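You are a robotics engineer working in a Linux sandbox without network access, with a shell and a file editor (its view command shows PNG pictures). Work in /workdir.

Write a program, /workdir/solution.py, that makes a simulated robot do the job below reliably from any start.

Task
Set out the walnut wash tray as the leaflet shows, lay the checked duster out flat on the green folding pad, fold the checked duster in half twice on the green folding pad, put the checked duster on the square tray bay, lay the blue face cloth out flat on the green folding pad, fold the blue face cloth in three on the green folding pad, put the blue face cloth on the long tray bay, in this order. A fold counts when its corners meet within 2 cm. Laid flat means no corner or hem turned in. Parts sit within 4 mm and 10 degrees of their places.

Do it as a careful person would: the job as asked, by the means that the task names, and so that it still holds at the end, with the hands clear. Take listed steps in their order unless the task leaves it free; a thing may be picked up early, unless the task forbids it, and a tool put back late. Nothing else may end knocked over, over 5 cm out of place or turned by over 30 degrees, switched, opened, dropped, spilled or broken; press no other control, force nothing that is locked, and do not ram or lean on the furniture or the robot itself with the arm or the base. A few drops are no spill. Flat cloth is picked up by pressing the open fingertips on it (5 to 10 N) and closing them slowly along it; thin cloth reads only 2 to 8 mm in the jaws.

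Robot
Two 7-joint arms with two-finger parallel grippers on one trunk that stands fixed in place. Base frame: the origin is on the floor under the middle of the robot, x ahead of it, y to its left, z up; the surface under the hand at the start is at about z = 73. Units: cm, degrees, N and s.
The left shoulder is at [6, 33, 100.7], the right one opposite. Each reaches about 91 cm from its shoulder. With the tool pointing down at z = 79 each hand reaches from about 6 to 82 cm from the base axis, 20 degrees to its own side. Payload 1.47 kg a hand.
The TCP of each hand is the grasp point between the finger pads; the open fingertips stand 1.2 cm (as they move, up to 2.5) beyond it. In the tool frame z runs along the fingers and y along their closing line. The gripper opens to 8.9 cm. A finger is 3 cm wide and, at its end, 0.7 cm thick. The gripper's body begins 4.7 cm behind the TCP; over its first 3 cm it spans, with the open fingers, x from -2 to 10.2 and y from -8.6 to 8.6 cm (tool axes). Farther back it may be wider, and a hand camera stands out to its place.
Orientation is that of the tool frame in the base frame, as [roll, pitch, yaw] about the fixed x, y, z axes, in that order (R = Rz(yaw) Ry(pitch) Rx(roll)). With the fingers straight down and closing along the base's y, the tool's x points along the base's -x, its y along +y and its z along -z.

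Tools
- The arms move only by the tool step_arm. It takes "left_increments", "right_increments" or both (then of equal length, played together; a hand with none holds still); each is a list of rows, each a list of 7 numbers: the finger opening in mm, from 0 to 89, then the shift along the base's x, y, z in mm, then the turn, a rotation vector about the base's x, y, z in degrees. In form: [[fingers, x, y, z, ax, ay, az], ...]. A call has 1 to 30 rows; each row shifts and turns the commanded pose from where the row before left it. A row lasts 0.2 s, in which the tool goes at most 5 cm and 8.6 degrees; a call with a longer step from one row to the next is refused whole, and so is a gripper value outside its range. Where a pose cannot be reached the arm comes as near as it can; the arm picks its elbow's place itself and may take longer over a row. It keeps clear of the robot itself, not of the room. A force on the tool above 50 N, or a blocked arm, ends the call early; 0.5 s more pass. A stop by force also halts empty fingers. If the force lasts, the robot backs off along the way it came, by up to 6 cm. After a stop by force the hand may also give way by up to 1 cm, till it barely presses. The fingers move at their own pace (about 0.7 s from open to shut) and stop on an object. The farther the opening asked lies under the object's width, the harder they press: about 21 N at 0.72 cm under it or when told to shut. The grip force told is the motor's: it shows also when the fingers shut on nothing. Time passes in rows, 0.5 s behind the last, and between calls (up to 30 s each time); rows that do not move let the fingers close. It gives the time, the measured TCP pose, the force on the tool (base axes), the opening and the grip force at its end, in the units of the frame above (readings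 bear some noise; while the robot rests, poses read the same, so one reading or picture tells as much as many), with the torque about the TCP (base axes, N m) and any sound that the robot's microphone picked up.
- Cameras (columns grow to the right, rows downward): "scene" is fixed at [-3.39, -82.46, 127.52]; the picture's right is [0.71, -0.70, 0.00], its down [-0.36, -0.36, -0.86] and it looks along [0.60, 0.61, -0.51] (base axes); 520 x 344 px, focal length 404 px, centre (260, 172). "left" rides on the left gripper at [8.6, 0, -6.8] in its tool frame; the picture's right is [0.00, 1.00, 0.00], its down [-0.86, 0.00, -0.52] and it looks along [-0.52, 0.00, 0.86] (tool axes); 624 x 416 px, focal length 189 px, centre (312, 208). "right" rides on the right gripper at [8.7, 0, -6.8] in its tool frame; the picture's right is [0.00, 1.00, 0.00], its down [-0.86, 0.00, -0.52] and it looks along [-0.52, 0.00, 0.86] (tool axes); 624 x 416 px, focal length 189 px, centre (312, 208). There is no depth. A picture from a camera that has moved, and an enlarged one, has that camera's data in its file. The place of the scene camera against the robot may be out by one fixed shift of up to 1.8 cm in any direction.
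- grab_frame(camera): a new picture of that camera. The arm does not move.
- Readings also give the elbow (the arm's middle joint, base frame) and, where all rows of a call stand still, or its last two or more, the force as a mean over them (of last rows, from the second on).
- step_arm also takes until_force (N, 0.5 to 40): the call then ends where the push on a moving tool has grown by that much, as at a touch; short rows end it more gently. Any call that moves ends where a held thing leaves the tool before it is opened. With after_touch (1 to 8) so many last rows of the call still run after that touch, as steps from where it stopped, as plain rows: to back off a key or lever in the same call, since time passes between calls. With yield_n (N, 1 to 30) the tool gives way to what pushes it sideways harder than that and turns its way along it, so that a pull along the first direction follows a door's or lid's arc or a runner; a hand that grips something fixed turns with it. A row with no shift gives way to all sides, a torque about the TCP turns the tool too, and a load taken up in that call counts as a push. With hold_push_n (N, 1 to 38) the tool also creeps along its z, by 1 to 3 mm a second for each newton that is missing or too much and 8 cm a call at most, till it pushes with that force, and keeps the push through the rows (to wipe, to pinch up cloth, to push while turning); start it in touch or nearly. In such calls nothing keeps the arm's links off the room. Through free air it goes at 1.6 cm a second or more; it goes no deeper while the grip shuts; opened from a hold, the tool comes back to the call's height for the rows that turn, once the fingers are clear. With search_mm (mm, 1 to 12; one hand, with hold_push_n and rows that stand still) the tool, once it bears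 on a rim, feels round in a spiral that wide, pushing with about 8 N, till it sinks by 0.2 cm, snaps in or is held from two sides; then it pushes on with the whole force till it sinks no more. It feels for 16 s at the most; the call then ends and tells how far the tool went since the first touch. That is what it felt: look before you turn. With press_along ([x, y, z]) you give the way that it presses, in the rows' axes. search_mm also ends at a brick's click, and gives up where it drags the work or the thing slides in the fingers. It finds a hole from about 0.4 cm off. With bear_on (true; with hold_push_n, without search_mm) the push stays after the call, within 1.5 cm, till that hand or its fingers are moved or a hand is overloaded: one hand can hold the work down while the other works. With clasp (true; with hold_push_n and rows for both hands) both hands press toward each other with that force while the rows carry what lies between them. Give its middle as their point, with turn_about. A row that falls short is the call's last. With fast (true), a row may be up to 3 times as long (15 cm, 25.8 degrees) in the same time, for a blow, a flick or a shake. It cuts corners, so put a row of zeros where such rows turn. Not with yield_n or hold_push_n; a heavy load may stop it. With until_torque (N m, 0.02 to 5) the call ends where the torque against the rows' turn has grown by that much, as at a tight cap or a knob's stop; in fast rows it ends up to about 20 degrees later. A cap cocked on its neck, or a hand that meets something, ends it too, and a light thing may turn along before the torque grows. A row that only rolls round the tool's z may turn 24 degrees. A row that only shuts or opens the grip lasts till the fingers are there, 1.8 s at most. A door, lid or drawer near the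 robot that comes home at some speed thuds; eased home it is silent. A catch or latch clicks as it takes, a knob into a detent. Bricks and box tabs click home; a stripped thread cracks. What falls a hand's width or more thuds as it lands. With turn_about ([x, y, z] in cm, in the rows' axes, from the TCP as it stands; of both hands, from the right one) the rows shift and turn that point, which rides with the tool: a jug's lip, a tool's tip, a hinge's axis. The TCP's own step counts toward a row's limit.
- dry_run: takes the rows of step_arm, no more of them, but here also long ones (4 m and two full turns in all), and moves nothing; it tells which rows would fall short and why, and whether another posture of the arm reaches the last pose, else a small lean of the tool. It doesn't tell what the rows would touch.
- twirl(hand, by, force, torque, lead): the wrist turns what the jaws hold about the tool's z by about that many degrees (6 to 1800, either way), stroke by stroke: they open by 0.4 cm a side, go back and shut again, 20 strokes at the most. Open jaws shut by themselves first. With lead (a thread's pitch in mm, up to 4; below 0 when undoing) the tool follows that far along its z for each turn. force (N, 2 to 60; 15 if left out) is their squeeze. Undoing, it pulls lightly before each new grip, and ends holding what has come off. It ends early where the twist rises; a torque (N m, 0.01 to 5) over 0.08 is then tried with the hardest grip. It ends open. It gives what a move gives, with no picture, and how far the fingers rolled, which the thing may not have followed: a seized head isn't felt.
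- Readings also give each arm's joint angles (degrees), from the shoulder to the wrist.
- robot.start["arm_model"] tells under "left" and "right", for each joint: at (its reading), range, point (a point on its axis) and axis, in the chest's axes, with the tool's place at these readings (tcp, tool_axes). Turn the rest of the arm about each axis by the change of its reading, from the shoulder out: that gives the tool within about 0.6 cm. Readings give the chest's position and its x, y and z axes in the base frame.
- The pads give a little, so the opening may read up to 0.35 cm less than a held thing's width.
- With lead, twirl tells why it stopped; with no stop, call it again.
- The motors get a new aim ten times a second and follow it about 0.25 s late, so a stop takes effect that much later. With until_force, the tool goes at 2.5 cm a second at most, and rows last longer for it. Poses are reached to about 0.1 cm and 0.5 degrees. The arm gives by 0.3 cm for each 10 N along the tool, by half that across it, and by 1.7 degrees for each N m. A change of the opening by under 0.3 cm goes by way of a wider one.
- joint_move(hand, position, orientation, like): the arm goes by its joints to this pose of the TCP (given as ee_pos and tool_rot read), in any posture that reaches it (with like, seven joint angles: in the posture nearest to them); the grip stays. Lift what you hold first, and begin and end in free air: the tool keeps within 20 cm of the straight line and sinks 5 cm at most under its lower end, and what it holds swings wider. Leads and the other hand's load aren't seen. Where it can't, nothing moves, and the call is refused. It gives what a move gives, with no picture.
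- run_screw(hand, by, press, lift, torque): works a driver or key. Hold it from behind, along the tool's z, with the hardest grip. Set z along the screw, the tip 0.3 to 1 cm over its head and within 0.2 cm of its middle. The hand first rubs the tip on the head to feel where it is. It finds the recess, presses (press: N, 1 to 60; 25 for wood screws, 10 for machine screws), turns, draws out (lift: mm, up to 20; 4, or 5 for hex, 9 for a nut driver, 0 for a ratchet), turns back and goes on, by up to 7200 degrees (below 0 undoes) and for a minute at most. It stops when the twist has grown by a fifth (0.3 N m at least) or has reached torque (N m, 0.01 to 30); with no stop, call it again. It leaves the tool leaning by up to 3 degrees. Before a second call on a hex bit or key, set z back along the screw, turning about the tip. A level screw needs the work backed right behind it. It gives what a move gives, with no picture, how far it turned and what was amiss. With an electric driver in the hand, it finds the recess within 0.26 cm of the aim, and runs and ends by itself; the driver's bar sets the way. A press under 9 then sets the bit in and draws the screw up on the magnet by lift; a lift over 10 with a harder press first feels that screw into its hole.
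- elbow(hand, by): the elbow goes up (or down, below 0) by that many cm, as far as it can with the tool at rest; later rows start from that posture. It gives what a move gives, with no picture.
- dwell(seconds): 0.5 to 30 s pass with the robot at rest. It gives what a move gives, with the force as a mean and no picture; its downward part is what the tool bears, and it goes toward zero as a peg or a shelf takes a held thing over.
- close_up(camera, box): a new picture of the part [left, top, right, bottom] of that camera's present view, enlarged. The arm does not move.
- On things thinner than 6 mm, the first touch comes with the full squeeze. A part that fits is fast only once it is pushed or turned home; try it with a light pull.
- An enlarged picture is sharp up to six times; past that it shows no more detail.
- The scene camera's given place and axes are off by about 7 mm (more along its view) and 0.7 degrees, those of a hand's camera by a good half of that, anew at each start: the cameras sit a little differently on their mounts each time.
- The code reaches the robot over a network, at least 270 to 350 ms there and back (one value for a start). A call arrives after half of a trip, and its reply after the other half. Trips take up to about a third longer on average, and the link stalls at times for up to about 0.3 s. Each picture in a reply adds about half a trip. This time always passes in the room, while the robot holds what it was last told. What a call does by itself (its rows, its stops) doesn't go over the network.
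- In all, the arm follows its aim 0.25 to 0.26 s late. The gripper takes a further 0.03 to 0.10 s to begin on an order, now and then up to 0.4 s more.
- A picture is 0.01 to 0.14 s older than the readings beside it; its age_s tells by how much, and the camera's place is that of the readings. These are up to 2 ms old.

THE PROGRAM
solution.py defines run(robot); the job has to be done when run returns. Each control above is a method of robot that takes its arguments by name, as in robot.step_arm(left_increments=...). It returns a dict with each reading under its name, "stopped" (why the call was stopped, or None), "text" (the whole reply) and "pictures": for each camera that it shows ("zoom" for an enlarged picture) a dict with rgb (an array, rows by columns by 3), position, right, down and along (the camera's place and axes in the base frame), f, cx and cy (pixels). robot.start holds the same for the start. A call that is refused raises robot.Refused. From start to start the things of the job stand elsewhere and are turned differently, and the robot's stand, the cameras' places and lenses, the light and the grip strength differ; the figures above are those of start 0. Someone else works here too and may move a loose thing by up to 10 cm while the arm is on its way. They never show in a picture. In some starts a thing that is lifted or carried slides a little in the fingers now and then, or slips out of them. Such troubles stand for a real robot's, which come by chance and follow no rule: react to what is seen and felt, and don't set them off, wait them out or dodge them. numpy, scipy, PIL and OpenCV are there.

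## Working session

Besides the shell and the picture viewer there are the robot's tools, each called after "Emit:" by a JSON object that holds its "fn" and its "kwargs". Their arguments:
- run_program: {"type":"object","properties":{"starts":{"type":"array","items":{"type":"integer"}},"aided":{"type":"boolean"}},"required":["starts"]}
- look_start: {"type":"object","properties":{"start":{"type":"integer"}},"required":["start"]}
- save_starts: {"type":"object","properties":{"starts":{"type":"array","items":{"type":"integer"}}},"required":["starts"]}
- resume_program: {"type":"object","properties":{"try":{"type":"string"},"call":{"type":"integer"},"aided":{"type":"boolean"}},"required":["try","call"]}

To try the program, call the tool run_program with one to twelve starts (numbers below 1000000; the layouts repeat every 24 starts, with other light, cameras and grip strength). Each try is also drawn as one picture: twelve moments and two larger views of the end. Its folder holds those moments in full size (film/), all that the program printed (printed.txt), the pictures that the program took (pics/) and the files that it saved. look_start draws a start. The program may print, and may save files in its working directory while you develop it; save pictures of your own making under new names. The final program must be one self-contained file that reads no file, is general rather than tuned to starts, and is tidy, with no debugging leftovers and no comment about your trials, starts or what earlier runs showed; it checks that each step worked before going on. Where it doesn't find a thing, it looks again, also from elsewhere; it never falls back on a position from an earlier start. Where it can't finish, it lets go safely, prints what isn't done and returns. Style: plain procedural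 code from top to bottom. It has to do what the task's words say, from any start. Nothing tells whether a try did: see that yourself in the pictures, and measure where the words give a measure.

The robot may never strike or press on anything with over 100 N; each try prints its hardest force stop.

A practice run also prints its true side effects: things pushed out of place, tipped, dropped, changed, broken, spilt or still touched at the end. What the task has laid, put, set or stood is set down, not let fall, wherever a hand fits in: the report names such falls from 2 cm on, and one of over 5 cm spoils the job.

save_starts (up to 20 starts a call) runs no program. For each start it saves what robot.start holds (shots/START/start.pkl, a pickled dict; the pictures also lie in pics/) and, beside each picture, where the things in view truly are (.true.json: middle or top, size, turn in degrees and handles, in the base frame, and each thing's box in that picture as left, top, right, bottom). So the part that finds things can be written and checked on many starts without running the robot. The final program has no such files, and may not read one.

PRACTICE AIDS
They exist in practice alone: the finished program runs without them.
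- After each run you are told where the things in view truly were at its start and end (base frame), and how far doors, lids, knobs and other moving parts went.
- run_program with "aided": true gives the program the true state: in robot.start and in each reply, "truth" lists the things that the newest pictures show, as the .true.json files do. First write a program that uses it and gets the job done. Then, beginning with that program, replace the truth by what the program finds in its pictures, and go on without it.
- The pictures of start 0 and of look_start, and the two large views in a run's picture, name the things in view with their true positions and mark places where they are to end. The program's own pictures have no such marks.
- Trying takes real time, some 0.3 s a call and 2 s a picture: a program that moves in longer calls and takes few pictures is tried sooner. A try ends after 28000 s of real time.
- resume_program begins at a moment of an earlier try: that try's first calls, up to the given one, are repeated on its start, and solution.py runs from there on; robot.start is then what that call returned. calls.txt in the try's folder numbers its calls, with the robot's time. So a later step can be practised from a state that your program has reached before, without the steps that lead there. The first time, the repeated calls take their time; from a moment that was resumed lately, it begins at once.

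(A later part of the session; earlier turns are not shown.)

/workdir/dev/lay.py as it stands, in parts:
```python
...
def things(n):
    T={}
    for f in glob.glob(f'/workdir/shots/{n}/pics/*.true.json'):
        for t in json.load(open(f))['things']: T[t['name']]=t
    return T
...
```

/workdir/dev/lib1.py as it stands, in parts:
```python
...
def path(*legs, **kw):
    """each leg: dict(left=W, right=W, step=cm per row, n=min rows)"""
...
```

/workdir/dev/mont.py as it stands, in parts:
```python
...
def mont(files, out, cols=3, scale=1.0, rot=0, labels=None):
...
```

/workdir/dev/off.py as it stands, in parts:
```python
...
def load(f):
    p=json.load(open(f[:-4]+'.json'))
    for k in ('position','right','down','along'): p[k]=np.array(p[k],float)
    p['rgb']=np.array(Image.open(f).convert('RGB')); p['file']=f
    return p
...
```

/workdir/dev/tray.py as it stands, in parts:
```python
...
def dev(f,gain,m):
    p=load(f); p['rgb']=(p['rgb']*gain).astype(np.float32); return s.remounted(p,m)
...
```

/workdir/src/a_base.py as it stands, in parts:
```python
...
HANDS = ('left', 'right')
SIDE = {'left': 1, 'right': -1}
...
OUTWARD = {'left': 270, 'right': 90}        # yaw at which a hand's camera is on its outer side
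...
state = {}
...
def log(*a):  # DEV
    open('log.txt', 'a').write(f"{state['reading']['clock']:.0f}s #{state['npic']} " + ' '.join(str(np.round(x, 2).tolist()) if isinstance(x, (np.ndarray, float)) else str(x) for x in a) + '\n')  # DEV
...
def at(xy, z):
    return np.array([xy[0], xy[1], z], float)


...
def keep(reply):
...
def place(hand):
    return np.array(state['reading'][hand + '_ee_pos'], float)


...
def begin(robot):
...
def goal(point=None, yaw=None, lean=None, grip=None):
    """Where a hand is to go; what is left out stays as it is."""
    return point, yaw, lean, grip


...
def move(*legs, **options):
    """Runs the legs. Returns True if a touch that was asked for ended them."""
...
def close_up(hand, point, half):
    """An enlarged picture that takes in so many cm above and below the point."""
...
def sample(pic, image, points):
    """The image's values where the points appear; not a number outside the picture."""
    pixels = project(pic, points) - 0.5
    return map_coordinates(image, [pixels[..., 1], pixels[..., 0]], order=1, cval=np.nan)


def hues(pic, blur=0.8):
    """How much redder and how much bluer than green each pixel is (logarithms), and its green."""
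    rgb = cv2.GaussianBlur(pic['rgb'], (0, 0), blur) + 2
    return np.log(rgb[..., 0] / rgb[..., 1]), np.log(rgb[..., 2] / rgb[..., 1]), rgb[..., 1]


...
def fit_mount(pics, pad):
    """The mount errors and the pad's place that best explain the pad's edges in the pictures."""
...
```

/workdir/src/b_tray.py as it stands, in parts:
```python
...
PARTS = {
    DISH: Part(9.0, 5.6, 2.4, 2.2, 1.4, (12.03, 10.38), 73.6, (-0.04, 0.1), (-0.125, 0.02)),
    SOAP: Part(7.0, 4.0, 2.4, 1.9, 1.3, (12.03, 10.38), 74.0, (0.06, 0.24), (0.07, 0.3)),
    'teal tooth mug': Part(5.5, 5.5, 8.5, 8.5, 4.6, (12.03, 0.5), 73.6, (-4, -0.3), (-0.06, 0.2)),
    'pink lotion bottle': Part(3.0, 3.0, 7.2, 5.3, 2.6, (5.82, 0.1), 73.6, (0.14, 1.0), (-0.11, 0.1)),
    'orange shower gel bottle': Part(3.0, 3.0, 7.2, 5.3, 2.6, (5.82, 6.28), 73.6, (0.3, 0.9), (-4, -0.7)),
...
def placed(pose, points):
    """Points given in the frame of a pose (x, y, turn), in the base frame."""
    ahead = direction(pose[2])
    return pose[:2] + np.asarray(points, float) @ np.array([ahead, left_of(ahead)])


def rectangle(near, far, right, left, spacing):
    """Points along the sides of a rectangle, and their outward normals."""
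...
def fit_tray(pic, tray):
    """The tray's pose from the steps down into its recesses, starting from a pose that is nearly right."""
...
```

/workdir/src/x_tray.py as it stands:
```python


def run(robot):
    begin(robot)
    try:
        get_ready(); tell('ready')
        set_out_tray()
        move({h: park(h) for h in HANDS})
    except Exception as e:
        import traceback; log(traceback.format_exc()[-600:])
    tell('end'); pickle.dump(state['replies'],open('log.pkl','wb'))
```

```bash
cd /workdir; grep -vE "mount|tray \[" runs/012_start13/log.txt | cut -c1-190 | head -52; echo; grep -vE "mount|tray \[" runs/012_start4/log.txt | cut -c1-190 | sed -n '2,22p'
```

```text
49s #10 [ready] rt=51 L[40.13, 31.43, 104.18] w8.89 R[40.08, -34.33, 104.08] w8.88
59s #13 TRAY [50.57, -37.38, 0.04] error [0.02, 0.02, 0.0]
72s #16 survey [('teal', [0.0, -0.1]), ('pink', [6.1, 47.8]), ('orange', [0.0, 0.6]), ('green', [0.2, -0.5]), ('white', [-0.1, -0.1]), ('lilac', [0.0, -0.1])]
76s #18 part white [76.55, 3.28, 92.58] [9.03, 5.64] true [76.6, 3.3, 74.2, -87.0, 0.0]
76s #18 fetch white left [76.36, 3.78, 76.53] [92.58, 9.12, -24.61] 5.6 7.4 room 1.56
89s #18 took 5.74 [-0.04, 0.09, -0.0]
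89s #18 carry 76.2 [-7.62, -2.45]
95s #18 early stopped in row 8 (left hand): the force on the tool changed by as much as was asked; the commanded pose now li
95s #18 stood [-0.01, -0.02, 0.0] 5.74
107s #20 part white [52.64, -4.24, 92.69] [8.99, 5.61] true [52.6, -4.4, 74.5, -87.0, 0.0]
119s #20 took 5.62 [0.03, 0.02, 0.07]
119s #20 carry 76.2 [3.21, -7.33]
124s #20 hover [-0.1, 0.01] [-0.14, 0.0, 0.2] 5.62
126s #20 early stopped in row 10 (right hand): the force on the tool changed by as much as was asked; the commanded pose now 
126s #20 touch [0.08, 0.1, 0.05] [-0.8, -0.6, -0.5]
132s #22 part white [62.72, -26.87, 90.22] [8.97, 5.59] true [62.6, -27.0, 74.8, -90.0, 0.0]
132s #22 sits? [0.1, 0.07] 0.02 [1.0, 1.0]
140s #24 part lilac [81.25, 22.54, 16.04] [6.92, 3.92] true [81.2, 22.6, 74.2, 16.0, 0.0]
140s #24 fetch lilac left [80.89, 23.24, 76.37] [106.04, 18.74, -36.23] 7.0 8.7 room -0.06
155s #24 took 7.2 [0.01, 0.04, -0.02]
155s #24 carry 82.2 [-5.83, -5.48]
163s #24 early stopped in row 8 (left hand): the force on the tool changed by as much as was asked; the commanded pose now li
163s #24 stood [0.04, -0.05, 0.01] 7.2
175s #26 part lilac [52.68, -4.31, 16.08] [6.95, 3.98] true [52.6, -4.4, 74.5, 16.0, 0.0]
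185s #26 took 3.99 [-0.03, -0.1, -0.09]
185s #26 carry 77.4 [3.25, -7.31]
190s #26 hover [0.01, 0.0] [-0.14, -0.3, -0.1] 3.99
194s #26 early stopped in row 14 (right hand): the force on the tool changed by as much as was asked; the commanded pose now 
194s #26 touch [0.09, 0.0, 0.71] [-0.3, -0.2, 0.3]
200s #28 part lilac [62.83, -26.82, 90.51] [7.25, 4.13] true [62.8, -27.0, 76.0, 90.0, 0.0]
200s #28 sits? [0.23, 0.12] 0.3 [1.04, 1.03]
203s #30 part teal [73.54, -8.76, 68.65] [5.37, 5.37] true [73.5, -8.8, 77.2, -159.0, 0.0]
203s #30 fetch teal right [73.43, -8.76, 78.78] [180.0, 5.0, -0.0] 5.5 7.3 room 2.83
213s #30 took 5.43 [-0.03, 0.11, -0.03]
213s #30 carry 76.2 [-7.83, 1.62]
219s #30 early stopped in row 9 (right hand): the force on the tool changed by as much as was asked; the commanded pose now l
219s #30 stood [0.07, 0.02, -0.03] 5.43
223s #32 part teal [52.62, -4.24, 95.62] [5.52, 5.49] true [52.5, -4.3, 77.5, -159.0, 0.0]
223s #32 label 180.04
232s #32 took 5.41 [-0.01, -0.03, 0.04]
232s #32 carry 77.8 [2.34, -7.65]
238s #32 hover [0.09, -0.03] [-0.3, 0.0, 0.2] 5.41
241s #32 early stopped in row 12 (right hand): the force on the tool changed by as much as was asked; the commanded pose now 
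241s #32 touch [-0.08, -0.09, 0.04] [-0.1, -0.6, 0.4]
245s #34 part teal [62.53, -36.91, 108.08] [5.41, 5.39] true [62.4, -37.0, 77.8, -157.0, 0.0]
245s #34 sits? [-0.12, -0.04] 0.0 [0.98, 0.98]
265s #39 part pink [75.61, -27.04, 74.09] [2.96, 2.95] true [75.5, -27.1, 76.6, -10.0, 0.0]
265s #39 fetch pink right [75.61, -27.04, 76.87] [150.0, -0.0, 0.0] 3.0 4.8 room 2.87
276s #39 took 3.02 [0.02, 0.04, 0.05]
276s #39 carry 77.8 [-7.71, -2.15]
284s #39 early stopped in row 8 (right hand): the force on the tool changed by as much as was asked; the commanded pose now l
284s #39 stood [0.01, -0.01, 0.03] 3.02

58s #13 TRAY [45.58, -37.4, -0.11] error [0.02, 0.0, 0.0]
70s #16 survey [('lilac', [-0.0, 0.0]), ('teal', [-0.0, 0.3]), ('orange', [0.1, 0.8]), ('green', [-0.1, -0.7]), ('white', [-0.1, 0.0]), ('pink', [-0.2, 0.3])]
73s #18 part white [68.48, 9.75, 94.63] [9.01, 5.6] true [68.6, 9.7, 74.2, 95.0, 0.0]
73s #18 fetch white left [68.48, 9.75, 75.59] [94.63, -0.0, 0.0] 5.6 7.4 room 1.99
86s #18 took 5.6 [0.15, -0.04, 0.09]
86s #18 carry 76.2 [-6.61, -4.51]
92s #18 early stopped in row 8 (left hand): the force on the tool changed by as much as was asked; the commanded pose now li
92s #18 stood [0.03, 0.04, -0.02] 5.6
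103s #20 part white [47.87, -4.51, 94.49] [9.0, 5.61] true [47.8, -4.5, 74.5, 95.0, 0.0]
115s #20 took 5.6 [0.01, -0.12, -0.01]
115s #20 carry 76.2 [3.18, -7.34]
120s #20 hover [0.09, 0.1] [0.11, -0.1, -0.3] 5.6
122s #20 early stopped in row 6 (right hand): the force on the tool changed by as much as was asked; the commanded pose now l
122s #20 touch [0.1, 0.08, 1.22] [0.8, 0.3, -0.9]
139s #20 search [-0.04, 0.61, 0.69] chest axes: [[1.0, 0.0, 0.0001], [0.0, 1.0, -0.0001], [-0.0001, 0.0001, 1.0]]
146s #22 part white [57.68, -26.32, 90.3] [9.22, 5.89] true [57.6, -26.4, 75.4, 90.0, 8.0]
159s #25 TRAY [45.7, -37.39, -0.11] error [0.0, -0.0, 0.0]
159s #25 sits? [-0.08, 0.72] 0.41 [1.02, 1.05]
159s #25 fetch white right [57.68, -26.32, 77.24] [90.3, -0.0, 0.0] 5.6 7.4 room 3.15
173s #25 took 5.57 [-0.06, -0.03, 0.08]
173s #25 carry 76.2 [-3.35, 7.26]
```

```bash
cd /workdir; python3 - <<'E'
import glob,re,pickle
for run in sorted(glob.glob('runs/012_start*'),key=lambda r:int(r.split('start')[1])):
    L=open(run+'/log.txt').read().split('\n'); out=[]; cur=''
    for l in L:
        m=re.match(r'\S+ \S+ (\w+)\??(.*)',l)
        if not m: continue
        k,r=m.groups()
        if k=='part': nm=r.split()[0][:2]
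        if k=='hover': cur=nm+' h'+r.split(']')[0].replace(' ','')[1:]
        if k=='touch': cur+=' t'+r.split(']')[0].replace(' ','')[1:]; out.append(cur)
        if k=='search': out[-1]+=' S'+r.split(']')[0].replace(' ','')[1:]
        if k=='TROUBLE': out.append('!'+r[:40])
    print(run[-7:],' | '.join(out[:7]))
R=pickle.load(open('runs/012_start4/log.pkl','rb'))
k=0
for r in R:
    if 'spiral' in r['text'] or 'felt' in r['text'] or 'search' in r['text']:
        print([l for l in r['text'].split('\n') if ':' not in l[:24] or 'stopped' in l]); k+=1
        if k>2: break
for r in R:
    if r.get('stopped'): print(r['text'][-420:]); break
E
```

```text
_start0 wh h0.03,0.09 t-0.03,0.17,1.38 S-1.02,0.31,0.61 | wh h-0.07,0.05 t0.03,0.02,0.35 | li h-0.09,-0.02 t0.05,0.1,0.75 | te h-0.07,0.01 t0.09,0.05,0.74 | ! stopped in row 3 (right hand): it sank  | te h-0.04,-0.1 t-0.05,0.05,0.13 | pi h0.02,0.07 t-0.15,-0.04,0.02
_start1 wh h0.03,-0.01 t0.0,0.02,0.01 | ! the right hand did not get there | ! the right hand did not get there | ! the right hand did not get there | ! the right hand did not get there | ! the right hand did not get there | ! the right hand did not get there
_start2 ! something is in the way of the fingers | wh h-0.02,0.03 t-0.03,0.07,1.89 | ! stopped in row 3 (right hand): it sank  | wh h0.02,-0.06 t-0.06,0.1,0.06 | li h0.03,0.0 t0.05,0.04,0.88 | te h-0.06,0.02 t0.02,0.07,0.69 | ! stopped in row 3 (right hand): it sank 
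_start4 wh h0.09,0.1 t0.1,0.08,1.22 S-0.04,0.61,0.69 | wh h0.04,0.1 t0.1,0.06,1.23 | ! stopped in row 3 (right hand): it sank  | wh h-0.01,-0.0 t-0.0,-0.17,1.27 S-0.14,0.75,1.18 | ! the white soap dish did not go in | wh h0.01,0.01 t0.04,0.05,1.21 S0.14,-0.11,1.16 | ! the white soap dish did not go in
_start8 ! something is in the way of the fingers | wh h-0.04,-0.02 t0.07,0.02,1.2 | ! stopped in row 3 (right hand): it sank  | wh h-0.0,0.06 t0.1,0.01,1.24 | ! stopped in row 3 (right hand): it sank  | wh h-0.05,-0.07 t-0.07,-0.02,1.22 | ! stopped in row 3 (right hand): it sank 
start12 ! the white soap dish is not in the jaws | wh h-0.12,0.03 t0.09,0.08,1.23 | ! stopped in row 3 (right hand): it sank  | wh h-0.11,0.09 t0.06,-0.01,1.27 | ! stopped in row 3 (right hand): it sank  | wh h-0.04,0.0 t-0.08,-0.07,1.27 | ! stopped in row 3 (right hand): it sank 
start13 wh h-0.1,0.01 t0.08,0.1,0.05 | li h0.01,0.0 t0.09,0.0,0.71 | te h0.09,-0.03 t-0.08,-0.09,0.04 | pi h0.02,0.14 t0.12,0.01,1.11 | ! stopped in row 3 (right hand): it sank  | pi h0.09,-0.0 t0.05,0.02,-0.03 | or h-0.12,-0.01 t-0.05,0.11,0.09
start14 wh h0.12,-0.09 t-0.0,-0.12,1.08 | ! stopped in row 3 (right hand): it sank  | wh h-0.03,0.12 t0.06,0.12,1.36 | ! stopped in row 3 (right hand): it sank  | wh h-0.02,-0.08 t0.01,-0.07,1.23 | ! stopped in row 3 (right hand): it sank  | wh h0.02,-0.05 t0.11,0.01,1.22
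start16 ! the white soap dish is not in the jaws | wh h-0.08,0.06 t-0.05,0.16,1.28 | ! stopped in row 3 (right hand): it sank  | wh h-0.04,0.12 t-0.04,0.01,1.2 | ! stopped in row 3 (right hand): it sank  | wh h0.05,0.01 t0.15,0.04,1.34 | ! stopped in row 3 (right hand): it sank 
start17 wh h-0.06,-0.09 t0.01,-0.0,1.22 S-0.21,0.9,0.04 | li h0.04,0.01 t0.02,-0.02,0.74 | te h-0.02,0.05 t0.04,-0.0,0.11 | ! the pink lotion bottle is not in the ja | pi h-0.03,-0.04 t-0.04,-0.09,1.04 | ! stopped in row 3 (right hand): it sank  | pi h-0.04,-0.03 t0.01,0.06,-0.02
start20 wh h0.01,0.05 t0.09,-0.02,1.17 | ! stopped in row 3 (right hand): it sank  | wh h-0.05,0.14 t-0.05,0.13,1.22 | ! stopped in row 3 (right hand): it sank  | wh h-0.04,-0.0 t0.06,0.02,1.25 S0.57,0.86,1.19 | ! the white soap dish did not go in | wh h0.06,0.07 t0.05,-0.05,1.26 S-0.24,0.48,0.58
start22 wh h0.05,-0.02 t0.11,-0.03,0.13 | li h-0.01,-0.03 t0.09,-0.06,0.96 | te h0.1,0.08 t0.14,-0.11,0.91 | ! stopped in row 3 (right hand): it sank  | te h-0.04,0.01 t-0.02,-0.01,0.87 S0.5,-0.5,0.16 | pi h0.03,-0.07 t0.05,0.16,1.19 | ! stopped in row 3 (right hand): it sank 
angles: [-138.9, 34.0, 146.2, 129.9, -18.5, 79.8, 105.0]
right_elbow: [-1.77, -43.55, 127.21]
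left joints allow a turn about the tool's z of: [170.0, -250.0]
chest position: [-0.01, -0.01, 100.7]
chest axes: [[1.0, 0.0, 0.0], [0.0, 1.0, 0.0], [0.0, 0.0, 1.0]]
stopped in row 8 (left hand): the force on the tool changed by as much as was asked; the commanded pose now lies on the row's line, as far along as the tool got
```

```bash
cd /workdir; python3 - <<'E'
import glob,re,pickle,collections,numpy as np
C=collections.Counter()
for run in sorted(glob.glob('runs/012_start*')):
    for r in pickle.load(open(run+'/log.pkl','rb')):
        if r.get('stopped'): C[re.sub(r'[\d.]+','N',r['stopped'])[:330]]+=1
for k,v in C.most_common(): print(v,k)
R=pickle.load(open('runs/012_start4/log.pkl','rb'))
for r in R:
    if 136<r.get('clock',0)<140: print({k:v for k,v in r.items() if k not in('truth','text') and not k.startswith('left')}); print(r['text'][-300:])
E
grep -E "short" runs/012_start1/log.txt | head -2 | cut -c1-260; grep -B4 -A3 -E "not in the jaws|in the way" runs/012_start{2,8,12,16,17}/log.txt | grep -E "part|fetch|took|TROUB" | cut -c6-180 | head -32
```

```text
193 stopped in row N (right hand): the force on the tool changed by as much as was asked; the commanded pose now lies on the row's line, as far along as the tool got
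38 stopped in row N (right hand): it sank and bears again, or is held from two sides; the commanded pose is now the measured one
17 stopped in row N (left hand): the force on the tool changed by as much as was asked; the commanded pose now lies on the row's line, as far along as the tool got
1 stopped in row N (right hand): the held thing left the tool; the commanded pose is now the measured one
{'stopped': None, 'clock': 139.4, 'right_ee_pos': [57.59, -26.44, 77.93], 'right_tool_rot': [-180.0, -3.1, 90.3], 'right_wrist_force': [1.8, 2.1, 4.8], 'right_mean force': [-0.46, -1.01, 6.47], 'right_wrist_torque': [0.33, 0.13, -0.12], 'right_width': 5.6, 'right_grasp_force': 27.3, 'right_joint angles': [-141.9, -30.0, 146.6, 115.9, 29.3, 41.7, -104.5], 'right_elbow': [22.25, -23.91, 124.15], "right joints allow a turn about the tool's z of": [300.0, -80.0], 'the right tool went since the first touch': [-0.18, 0.53, -0.49], 'chest position': [-0.02, 0.0, 100.7], 'chest axes': [[1.0, 0.0, 0.0001], [0.0, 1.0, -0.0001], [-0.0001, 0.0001, 1.0]]}
, 29.3, 41.7, -104.5]
right_elbow: [22.25, -23.91, 124.15]
right joints allow a turn about the tool's z of: [300.0, -80.0]
the right tool went since the first touch: [-0.18, 0.53, -0.49]
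chest position: [-0.02, 0.0, 100.7]
chest axes: [[1.0, 0.0, 0.0001], [0.0, 1.0, -0.0001], [-0.0001, 0.0001, 1.0]]
191s #26 short right [64.32, 36.75, 80.96, 270.09, 0.0, 0.0, 0.0] [58.55, 16.88, 81.1] [232.9, 0.3, 0.4] [-131.0, -75.0, 154.8, 25.7, 24.7, 81.2, -14.6]
223s #28 short right [64.3, 36.73, 80.83, 270.09, 0.0, 0.0, 0.0] [58.12, 17.14, 80.96] [233.0, 0.06, 0.08] [-132.2, -75.1, 161.6, 24.6, 18.0, 81.4, -12.8]
012_start2/log.txt-70s #18 part white [68.23, 12.17, 81.43] [8.97, 5.59] true [68.3, 12.1, 74.2, -98.0, 0.0]
012_start2/log.txt-70s #18 fetch white left [67.82, 12.23, 76.83] [261.43, 19.78, -2.98] 5.6 7.4 room 1.28
012_start2/log.txt:81s #18 TROUBLE something is in the way of the fingers
012_start2/log.txt-90s #21 part white [62.78, 14.98, 88.9] [8.96, 5.6] true [62.9, 14.9, 74.2, -91.0, 0.0]
012_start2/log.txt-90s #21 fetch white left [62.78, 14.98, 75.59] [268.9, 0.0, -0.0] 5.6 7.4 room 3.88
012_start2/log.txt-104s #21 took 5.6 [0.02, 0.04, -0.08]
012_start2/log.txt-355s #45 fetch pink right [50.17, -16.15, 79.04] [180.0, 20.0, -0.0] 3.0 4.8 room 0.28
012_start2/log.txt:364s #45 TROUBLE something is in the way of the fingers
012_start2/log.txt-380s #50 part pink [65.54, 3.75, -125.41] [2.98, 2.97] true [65.6, 3.7, 76.6, 81.0, 0.0]
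012_start2/log.txt-380s #50 fetch pink left [65.54, 3.75, 76.87] [135.0, -0.0, 0.0] 3.0 4.8 room 1.41
012_start2/log.txt-392s #50 took 2.99 [0.03, -0.03, -0.12]
012_start8/log.txt-75s #18 part white [68.14, 4.12, 21.43] [9.05, 5.62] true [68.2, 4.1, 74.2, -159.0, 0.0]
012_start8/log.txt-75s #18 fetch white left [68.14, 4.12, 75.59] [201.43, 0.0, -0.0] 5.6 7.4 room 1.92
012_start8/log.txt:84s #18 TROUBLE something is in the way of the fingers
012_start8/log.txt-98s #21 part white [69.55, -3.12, 21.06] [9.02, 5.59] true [69.5, -3.0, 74.2, -159.0, 0.0]
012_start8/log.txt-98s #21 fetch white right [69.36, -2.93, 76.5] [201.06, 8.98, -9.4] 5.6 7.4 room 1.36
012_start8/log.txt-109s #21 took 5.74 [-0.01, -0.02, 0.24]
012_start12/log.txt-104s #20 part white [52.96, -4.44, 113.23] [8.97, 5.58] true [52.8, -4.4, 74.5, -67.0, 0.0]
012_start12/log.txt-117s #20 took 0.02 [-0.04, -0.06, -0.01]
012_start12/log.txt:117s #20 TROUBLE the white soap dish is not in the jaws
012_start12/log.txt-126s #23 part white [46.87, -11.34, 114.94] [8.98, 5.6] true [46.7, -11.4, 74.5, -65.0, 0.0]
012_start12/log.txt-138s #23 took 5.59 [0.03, 0.08, -0.0]
012_start16/log.txt-81s #18 part white [68.33, 10.14, 90.21] [9.01, 5.62] true [68.4, 10.1, 74.2, 90.0, 0.0]
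012_start16/log.txt-81s #18 fetch white left [68.0, 9.84, 76.9] [270.21, 15.95, 15.06] 5.6 7.4 room 0.77
012_start16/log.txt-96s #18 took 0.04 [0.15, -0.34, 1.03]
012_start16/log.txt:96s #18 TROUBLE the white soap dish is not in the jaws
012_start16/log.txt-105s #21 part white [71.43, 13.34, 93.89] [8.98, 5.63] true [71.5, 13.3, 74.2, 94.0, 0.0]
012_start16/log.txt-105s #21 fetch white left [71.21, 12.92, 76.73] [93.89, 10.61, 20.77] 5.6 7.4 room -0.63
012_start16/log.txt-119s #21 took 5.8 [0.07, 0.01, -0.1]
012_start17/log.txt-279s #41 part pink [34.84, 8.18, -156.02] [3.7, 3.5] true [69.5, -41.0, 76.6, 132.0, 0.0]
012_start17/log.txt-279s #41 fetch pink left [35.15, 8.18, 77.48] [180.0, -15.0, 0.0] 3.0 4.8 room 0.01
012_start17/log.txt-290s #41 took 0.0 [0.03, 0.04, -0.12]
```

```bash
cd /workdir; cat > src/x_noise.py <<'E'


def run(robot):
    begin(robot)
    move({h: goal([38, 38 * SIDE[h], 104], lean=(0, 0), grip=89) for h in HANDS})
    move({h: goal(yaw=OUTWARD[h]) for h in HANDS})
    move({'right':goal([58,-38,86],180)})
    rng=np.random.default_rng(1); out=[]; cmd=np.zeros(3)
    def shot(tag):
        p=keep(robot.close_up(camera='right',box=[260,173,364,242]))['pictures']['zoom']
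        out.append((tag,cmd.copy(),place('right'),state['reading']['right_tool_rot'],p))
    def step(rows):
        keep(robot.step_arm(right_increments=[[89,*map(float,r),0,0,0] for r in rows])); cmd[:]+=np.sum(rows,0)/10
    shot('s')
    for i in range(8):
        d=rng.normal(size=3)*15; d[2]=abs(d[2]); step([d,-d]); shot('back')
    for i in range(4):
        step([np.array([0,0,20.])]); step([np.array([0,0,-2.])]*10); shot('down')
    for i in range(6):
        step([np.array([.4,0,0])]); shot('x')
    for i in range(6):
        step([np.array([0,-.4,0])]); shot('y')
    for i in range(2):
        step([np.zeros(3)]); shot('0')
    pickle.dump(out,open('log.pkl','wb'))
E
cat src/a_base.py src/x_noise.py > solution.py
```

```text
(no output)
```

Emit:
{"fn": "run_program", "kwargs": {"starts": [0], "aided": true}}

```text
start 0: the program ran to its end; ended at 67 s after 61 calls; force stops 0; side effects: none; picture: runs/013_start0/film.png
truly, at the start (base frame, cm): white soap dish middle [74.2, -0.9, 74.2], turned -75.0 degrees; lilac guest soap middle [70.5, 12.4, 74.2], turned 88.0 degrees; teal tooth mug middle [73.8, -13.5, 77.2], turned -121.0 degrees; green shampoo bottle middle [72.5, -29.0, 76.6], turned -93.0 degrees; orange shower gel bottle middle [74.1, -38.0, 76.6], turned 12.0 degrees; pink lotion bottle middle [71.8, -22.5, 76.6], turned 65.0 degrees; checked duster middle [43.1, 19.0, 74.8]; green folding pad top [50.5, -11.5, 73.3], turned 90.0 degrees; square tray bay top [44.3, -41.2, 73.6], turned 90.0 degrees; blue face cloth middle [63.1, 24.0, 75.3]; long tray bay top [50.5, -56.6, 73.6], turned 90.0 degrees; walnut wash tray middle [50.5, -47.5, 73.9], turned -90.0 degrees
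truly, at the end (base frame, cm): white soap dish middle [74.2, -0.9, 74.2], turned -75.0 degrees; lilac guest soap middle [70.5, 12.4, 74.2], turned 88.0 degrees; teal tooth mug middle [73.8, -13.5, 77.2], turned -121.0 degrees; green shampoo bottle middle [72.5, -29.0, 76.6], turned -93.0 degrees; orange shower gel bottle middle [74.1, -38.0, 76.6], turned 12.0 degrees; pink lotion bottle middle [71.8, -22.5, 76.6], turned 65.0 degrees; checked duster middle [43.1, 19.0, 74.8]; green folding pad top [50.5, -11.5, 73.3], turned 90.0 degrees; square tray bay top [44.3, -41.2, 73.6], turned 90.0 degrees; blue face cloth middle [63.1, 24.0, 75.3]; long tray bay top [50.5, -56.6, 73.6], turned 90.0 degrees; walnut wash tray middle [50.5, -47.5, 73.9], turned -90.0 degrees; wash tray leaflet middle [93.2, -14.8, 86.3], turned -89.0 degrees
```

```bash
cd /workdir; python3 - <<'E'
import pickle,numpy as np,cv2
np.set_printoptions(precision=3,suppress=True,linewidth=170)
O=pickle.load(open('runs/013_start0/log.pkl','rb'))
def G(p): return cv2.GaussianBlur(cv2.cvtColor(p['rgb'],cv2.COLOR_RGB2GRAY).astype(np.float32),(0,0),2)
def hit(p,uv):
    d=p['along']+((uv[0]-p['cx'])*p['right']+(uv[1]-p['cy'])*p['down'])/p['f']; return p['position']+d*(74.8-p['position'][2])/d[2]
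p0=O[0][4]; c=np.array([312,208.])
for tag,cmd,pos,rot,p in O:
    W=np.eye(2,3,dtype=np.float32); _,W=cv2.findTransformECC(G(p0),G(p),W,cv2.MOTION_AFFINE,(3,100,1e-6))
    uv=W@np.r_[c,1]
    seen=(hit(p0,c)-hit(p0,uv))[:2]     # how far the view truly moved
    told=(hit(p,uv)-hit(p0,uv))[:2]     # how far the readings say it moved
    print(tag,'read-cmd',pos-O[0][2]-cmd,rot,'true-cmd',seen-cmd[:2],'true-read',seen-told)
E
```

```text
s read-cmd [0. 0. 0.] [180.0, 0.3, -0.2] true-cmd [0. 0.] true-read [0. 0.]
back read-cmd [-0.03  0.12 -0.02] [-180.0, 0.0, -0.1] true-cmd [0.085 0.065] true-read [ 0.028 -0.002]
back read-cmd [-0.02  0.    0.17] [-180.0, 0.0, -0.1] true-cmd [-0.012 -0.084] true-read [ 0.034 -0.03 ]
back read-cmd [-0.08  0.04  0.19] [-180.0, 0.0, -0.2] true-cmd [-0.131 -0.037] true-read [ 0.025 -0.008]
back read-cmd [-0.11  0.04  0.17] [-180.0, 0.0, -0.1] true-cmd [-0.134 -0.035] true-read [ 0.022 -0.015]
back read-cmd [-0.08  0.13  0.19] [-180.0, 0.0, -0.2] true-cmd [-0.071  0.081] true-read [ 0.005 -0.011]
back read-cmd [-0.36  0.22  0.14] [-180.0, 0.1, -0.1] true-cmd [-0.318  0.175] true-read [ 0.017 -0.02 ]
back read-cmd [-0.15  0.11  0.12] [-180.0, 0.0, -0.2] true-cmd [-0.16   0.061] true-read [ 0.008 -0.008]
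back read-cmd [-0.02 -0.02  0.29] [-180.0, 0.0, -0.2] true-cmd [-0.109 -0.019] true-read [ 0.023 -0.018]
down read-cmd [-0.08  0.08  0.18] [-180.0, 0.1, -0.2] true-cmd [-0.12   0.036] true-read [ 0.011 -0.025]
down read-cmd [-0.02  0.22  0.14] [-180.0, 0.1, -0.2] true-cmd [-0.031  0.158] true-read [ 0.024 -0.01 ]
down read-cmd [-0.08  0.12  0.12] [-180.0, 0.0, -0.2] true-cmd [-0.035  0.079] true-read [ 0.017 -0.01 ]
down read-cmd [-0.14  0.24  0.2 ] [-180.0, 0.0, -0.1] true-cmd [-0.19   0.194] true-read [0.018 0.008]
x read-cmd [-0.1   0.14  0.2 ] [-180.0, 0.0, -0.2] true-cmd [-0.153  0.117] true-read [ 0.016 -0.019]
x read-cmd [-0.14  0.15  0.21] [-180.0, 0.0, -0.1] true-cmd [-0.197  0.12 ] true-read [ 0.015 -0.014]
x read-cmd [-0.13  0.1   0.2 ] [-180.0, 0.0, -0.2] true-cmd [-0.164  0.048] true-read [ 0.013 -0.037]
x read-cmd [-0.09  0.19  0.2 ] [-180.0, 0.0, -0.1] true-cmd [-0.133  0.128] true-read [-0.006 -0.013]
x read-cmd [-0.13  0.18  0.21] [-180.0, 0.0, -0.1] true-cmd [-0.176  0.124] true-read [-0.007 -0.019]
x read-cmd [-0.09  0.18  0.2 ] [-180.0, 0.1, -0.2] true-cmd [-0.137  0.118] true-read [ 0.024 -0.021]
y read-cmd [-0.09  0.21  0.21] [-180.0, 0.0, -0.2] true-cmd [-0.138  0.157] true-read [ 0.021 -0.023]
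y read-cmd [-0.09  0.25  0.21] [-180.0, 0.0, -0.2] true-cmd [-0.138  0.197] true-read [ 0.019 -0.023]
y read-cmd [-0.01  0.21  0.2 ] [-180.0, 0.0, -0.2] true-cmd [-0.065  0.164] true-read [ 0.021 -0.01 ]
y read-cmd [-0.09  0.19  0.21] [-180.0, 0.0, -0.2] true-cmd [-0.145  0.128] true-read [ 0.015 -0.011]
y read-cmd [-0.01  0.14  0.22] [-180.0, 0.0, -0.2] true-cmd [-0.063  0.1  ] true-read [ 0.004 -0.025]
y read-cmd [-0.12  0.14  0.19] [-180.0, 0.0, -0.1] true-cmd [-0.145  0.065] true-read [ 0.001 -0.037]
0 read-cmd [-0.12  0.13  0.2 ] [-180.0, 0.0, -0.2] true-cmd [-0.139  0.073] true-read [ 0.007 -0.035]
0 read-cmd [-0.12  0.13  0.21] [-180.0, 0.0, -0.2] true-cmd [-0.14   0.073] true-read [ 0.007 -0.035]
```

```bash
cd /workdir; python3 - <<'E'
import glob,pickle,numpy as np
for run in sorted(glob.glob('runs/012_start*')):
    R=pickle.load(open(run+'/log.pkl','rb')); out=[]
    for a,r in zip(R,R[1:]):
        k='the right tool went since the first touch'
        if k in r:
            w=r['right_width']; base=(77.24 if r['right_ee_pos'][2]<79.2 else 80.46) if w>5 else 78.67
            out.append(f"{'wh' if base==77.24 else 'te' if w>5 else 'bo'} {r[k][0]:.1f},{r[k][1]:.1f} z{r['right_ee_pos'][2]-base:.1f} {r['clock']-a['clock']:.0f}s{'*' if r['stopped'] else ''}")
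    print(run[-7:],' | '.join(out))
E
cat src/a_base.py src/b_tray.py src/c_cloth.py src/x_tray.py > solution.py
cat > dev/r12.py <<'E'
import sys; sys.path.insert(0,'/workdir/dev')
from tray import *
from lay import things
np.set_printoptions(precision=2,suppress=True,linewidth=170)
s.log=lambda *a: 0
def files(run): return sorted(glob.glob(run+'/pics/*.png'),key=lambda f:(int(os.path.basename(f).split('_')[0]),f))
def setup(run,n):
    """gains and mounts of both cameras, from the run's calibration pictures"""
    F=files(run); P=np.r_[things(n%24)['green folding pad']['top'][:2],0]; out={}
    for h in ('left','right'):
        fs=[f for f in F[3:12] if f.endswith(h+'.png')]; fs=fs[-3:] if h=='left' else fs[:3]
        pics=[load(f) for f in fs]
        grid = np.array([s.at(P[:2] + [x, y], 73.3) for x in range(-10, 11, 2) for y in range(-10, 11, 2)])
        gain = s.PAD_COLOUR / [np.nanmedian(s.sample(pics[0], pics[0]['rgb'][..., k].astype(np.float32), grid)) for k in range(3)]
        m,pd=s.fit_mount([dict(p,rgb=(p['rgb']*gain).astype(np.float32)) for p in pics],P); out[h]=gain,m,pd
    s.state.update(pad=out['right'][2],tray=out['right'][2]*[1,1,0]+[0,-36,0]); return F,out
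E
cat > /tmp/g.py <<'E'
import sys; sys.path.insert(0,'/workdir/dev')
from r12 import *
res=[]; ims=[]
for n in (0,1,2,4,8,12,13,14,16,17,20,22):
    F,C=setup(f'/workdir/runs/012_start{n}',n)
    pts,nr=(np.concatenate(b) for b in zip(*(s.rectangle(*box,0.5) for box in s.RECESSES)))
    ident=np.concatenate([np.full(len(s.rectangle(*b,0.5)[0]),i) for i,b in enumerate(s.RECESSES)])
    for i in (11,12):
        p=dev(F[i],*C['right'][:2]); t=s.fit_tray(p,s.state['tray'])
        st=np.arange(-.3,.3,.02); L=s.placed(t,pts[:,None]+nr[:,None]*st[:,None]); L=np.dstack([L,np.full(L.shape[:2],74.8)])
        rise=s.gaussian_filter1d(s.sample(p,s.hues(p,.5)[2],L),2,axis=1,order=1); ok=np.nan_to_num(rise.max(1))>0.7
        e=st[np.nan_to_num(rise).argmax(1)]
        res.append([[np.median(e[m]) if (m:=ok&(ident==b)&(nr@d>.9)).sum()>2 else np.nan for d in np.array([[-1,0],[1,0],[0,-1],[0,1]])] for b in range(7)])
    if n in (2,13,16,20):
        p=dev(F[15],*C['left'][:2]); r,b,g=s.hues(p); part=s.PARTS[s.DISH]
        m=(r>part.red[0])&(r<part.red[1])&(b>part.blue[0])&(b<part.blue[1])&(g>100)
        im=p['rgb'].clip(0,255).astype(np.uint8); im[m]=im[m]*[.5,1,.5]; ims.append(im)
print(np.nanmean(res,0)); print(np.nanstd(res,0).mean())
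mont(ims,'/workdir/dev/m.png',2,1.0)
E
python3 /tmp/g.py 2>&1 | tail -9
```

```text
_start0 wh -1.0,0.1 z0.6 18s | te -0.1,-0.3 z-0.1 7s* | bo -0.8,-0.5 z-0.1 14s
_start1 
start12 wh -0.2,-0.1 z0.0 8s* | wh -0.3,-0.1 z0.1 5s* | wh -0.6,-0.1 z0.0 7s* | wh -0.2,1.0 z1.1 13s | wh 0.0,1.1 z1.2 14s | wh -0.4,-0.4 z1.1 17s | wh 0.1,1.3 z1.2 9s | wh -0.3,-0.4 z1.2 17s
start13 bo -0.0,-0.1 z0.0 4s* | bo 0.0,0.1 z0.0 18s
start14 wh -0.0,0.4 z-0.0 10s* | wh -0.2,0.1 z0.8 6s* | wh -0.0,0.2 z0.0 8s* | wh -0.2,0.3 z0.0 6s* | wh -0.1,0.5 z0.0 9s* | wh -0.4,-0.1 z0.9 14s* | wh -0.4,-0.1 z1.2 17s | wh 0.0,1.3 z1.2 13s | wh -0.5,0.3 z1.3 17s
start16 wh -0.1,-0.2 z0.0 9s* | wh -0.3,-0.0 z0.0 5s* | wh -0.9,-0.3 z0.1 18s* | wh -0.6,-0.4 z1.1 18s | wh -0.1,-0.2 z1.2 18s | wh 0.3,-0.2 z1.2 18s | wh -0.5,-0.4 z-0.0 8s* | wh -0.7,0.7 z1.3 14s
start17 wh -0.2,0.9 z0.0 18s | bo -0.1,0.0 z-0.1 3s* | bo -0.5,0.0 z0.0 9s* | bo -0.4,0.0 z0.1 9s* | bo -0.3,0.0 z-0.0 5s* | bo 0.0,0.1 z0.0 3s* | bo -1.0,-0.5 z0.1 16s
_start2 wh -0.1,-0.3 z1.2 5s* | te -0.0,-0.1 z-0.2 4s* | te -0.1,-0.1 z-0.1 5s* | bo -0.4,-0.2 z-0.0 9s* | bo -0.1,-0.0 z0.1 3s*
start20 wh -0.4,-0.1 z-0.0 5s* | wh -0.2,0.2 z0.0 6s* | wh 0.5,0.8 z1.2 14s | wh -0.3,0.5 z0.6 18s | wh -0.4,0.9 z0.6 17s* | wh 0.0,0.5 z1.1 18s | wh 0.2,0.3 z0.5 17s
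start22 te -0.3,-0.2 z0.1 4s* | te 0.5,-0.4 z0.2 18s | bo -0.3,-0.3 z0.0 5s* | bo -0.3,-0.2 z0.0 5s* | bo -0.2,-0.4 z0.0 18s | bo -0.1,-0.3 z0.1 5s*
_start4 wh -0.2,0.5 z0.7 18s | wh -0.5,-0.5 z0.0 8s* | wh -0.2,0.9 z1.2 17s | wh 0.1,-0.2 z1.2 17s | wh -0.5,0.7 z0.0 9s* | wh -0.5,0.2 z1.2 17s | wh 0.6,1.4 z1.2 12s | wh 0.2,0.9 z1.1 17s
_start8 wh -0.2,0.3 z0.0 6s* | wh -0.2,0.1 z0.7 10s* | wh -0.3,-0.1 z0.0 5s* | wh -0.7,-0.3 z0.0 8s* | wh -0.6,-0.2 z1.2 17s | wh -0.1,0.7 z1.2 18s | wh -0.4,1.0 z1.2 12s | wh -0.6,0.2 z1.2 17s
  var = nanvar(a, axis=axis, dtype=dtype, out=out, ddof=ddof,
[[-0.03  0.04  0.01 -0.06]
 [-0.08  0.02   nan  0.03]
 [ 0.01 -0.02  0.04 -0.06]
 [-0.01 -0.    0.02 -0.  ]
 [ 0.03 -0.    0.07 -0.02]
 [ 0.01  0.    0.04 -0.01]
 [-0.02  0.01  0.02 -0.01]]
nan
```

View /workdir/dev/m.png

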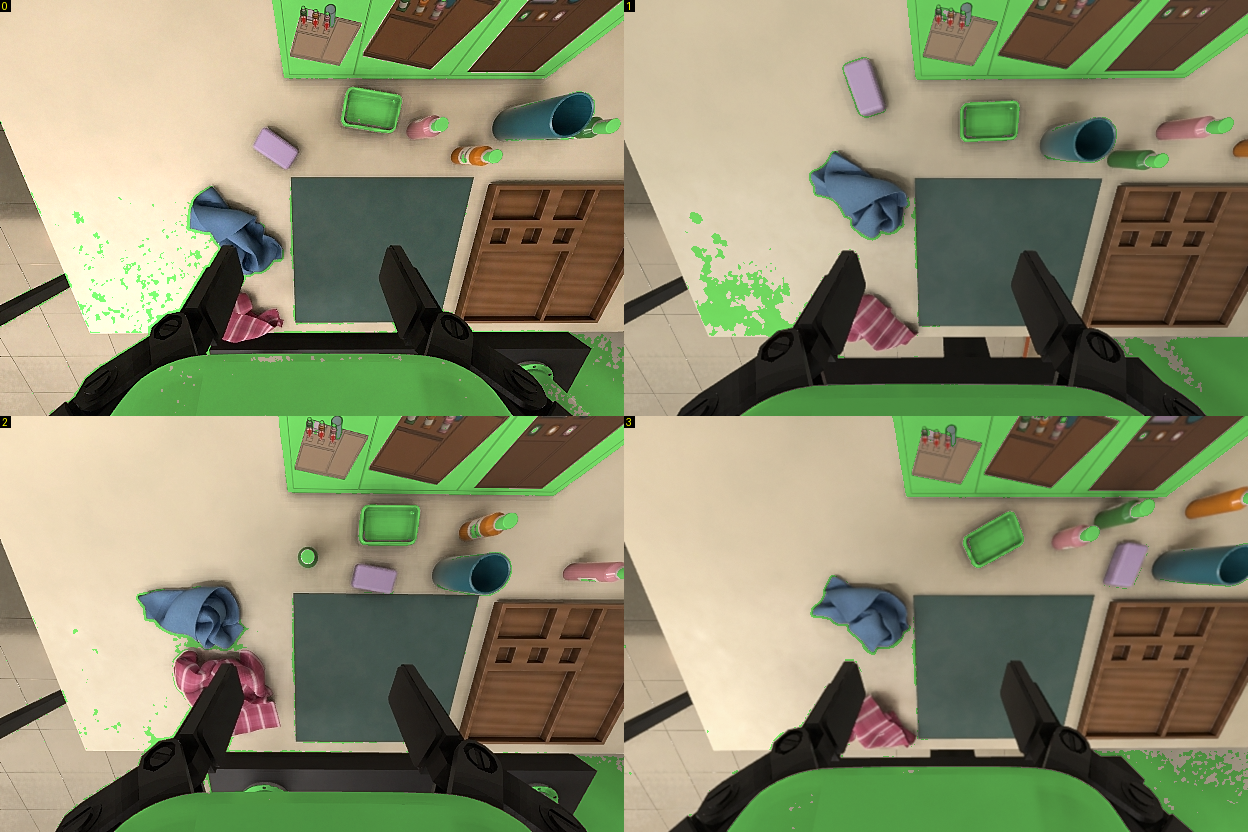

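```bash
cd /workdir; python3 - <<'E'
import glob,re,numpy as np,sys
sys.path.insert(0,'dev'); from lay import things
np.set_printoptions(precision=2,suppress=True,linewidth=170)
S={}
for run in sorted(glob.glob('runs/012_start*'),key=lambda r:int(r.split('start')[1])):
    n=int(run.split('start')[1]); P=np.array(things(n)['green folding pad']['top'][:2]); tr=None; pe=[]; mo=[]
    for l in open(run+'/log.txt'):
        A=[np.array(eval(a)) for a in re.findall(r'\[[-\d., e]+\]',l)]
        if ' mount ' in l: mo.append(A[0][7:9]-P)
        if ' TRAY ' in l and tr is None: tr=A[0]-[*P+[0,-36],0]; er=A[1]
        if ' part ' in l:
            nm=l.split()[3]; z=A[2]
            if abs(A[2][:2]-P).max()<12: pe.append(A[0][:2]-A[2][:2])
        if ' sits? ' in l and z[4]<3 and abs(A[0]).max()<.5: S.setdefault(nm,[]).append(np.r_[A[0],A[1]])
    print(n,'pad L',mo[0],'R',mo[1],'tray',tr,'e',er[:2],'parts on pad',np.mean(pe,0),np.std(pe,0),len(pe))
for k,v in S.items(): print(k,len(v),np.mean(v,0),np.std(v,0))
E
```

```text
0 pad L [0.01 0.08] R [0.06 0.17] tray [0.04 0.16 0.25] e [-0.  0.] parts on pad [0.01 0.11] [0.04 0.03] 8
1 pad L [0.01 0.02] R [0.16 0.02] tray [0.15 0.04 0.09] e [-0.01 -0.  ] parts on pad [ 0.13 -0.01] [0.03 0.03] 10
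2 pad L [0.   0.01] R [0.11 0.06] tray [0.07 0.09 0.14] e [-0.    0.02] parts on pad [0.09 0.09] [0.03 0.03] 11
4 pad L [-0.02  0.07] R [0.1  0.02] tray [ 0.08  0.1  -0.11] e [0.02 0.  ] parts on pad [0.11 0.04] [0.02 0.03] 8
8 pad L [0.07 0.  ] R [ 0.09 -0.14] tray [ 0.03 -0.07 -0.15] e [ 0.01 -0.  ] parts on pad [ 0.02 -0.08] [0.04 0.02] 8
12 pad L [0.09 0.01] R [ 0.2  -0.03] tray [ 0.12  0.09 -0.18] e [ 0.02 -0.01] parts on pad [0.16 0.  ] [0.03 0.03] 9
13 pad L [-0.01  0.01] R [0.05 0.08] tray [0.07 0.12 0.04] e [0.02 0.02] parts on pad [0.08 0.1 ] [0.04 0.04] 7
14 pad L [0.04 0.03] R [ 0.13 -0.07] tray [ 0.07 -0.04 -0.03] e [-0.01  0.01] parts on pad [ 0.08 -0.06] [0.03 0.03] 9
16 pad L [-0.03  0.06] R [0.08 0.05] tray [ 0.08  0.11 -0.21] e [-0.01 -0.01] parts on pad [0.09 0.06] [0.03 0.03] 8
17 pad L [0.02 0.08] R [ 0.11 -0.08] tray [ 0.12 -0.08  0.15] e [-0.01 -0.  ] parts on pad [ 0.08 -0.13] [0.02 0.03] 11
20 pad L [ 0.01 -0.04] R [ 0.14 -0.03] tray [ 0.12  0.07 -0.05] e [-0.02 -0.02] parts on pad [ 0.16 -0.  ] [0.04 0.03] 7
22 pad L [-0.04  0.03] R [-0.1   0.15] tray [-0.08  0.22  0.15] e [ 0.03 -0.04] parts on pad [-0.08  0.18] [0.03 0.03] 10
white 6 [0.05 0.05 1.   0.99] [0.08 0.03 0.   0.01]
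lilac 5 [0.08 0.13 1.04 1.03] [0.12 0.06 0.   0.01]
teal 5 [-0.07 -0.03  0.98  0.98] [0.06 0.11 0.   0.01]
pink 5 [-0.02  0.02  0.99  1.  ] [0.09 0.05 0.   0.  ]
orange 5 [0.01 0.   1.   1.  ] [0.08 0.04 0.02 0.01]
green 4 [ 0.08 -0.02  0.97  0.97] [0.03 0.08 0.   0.  ]
```

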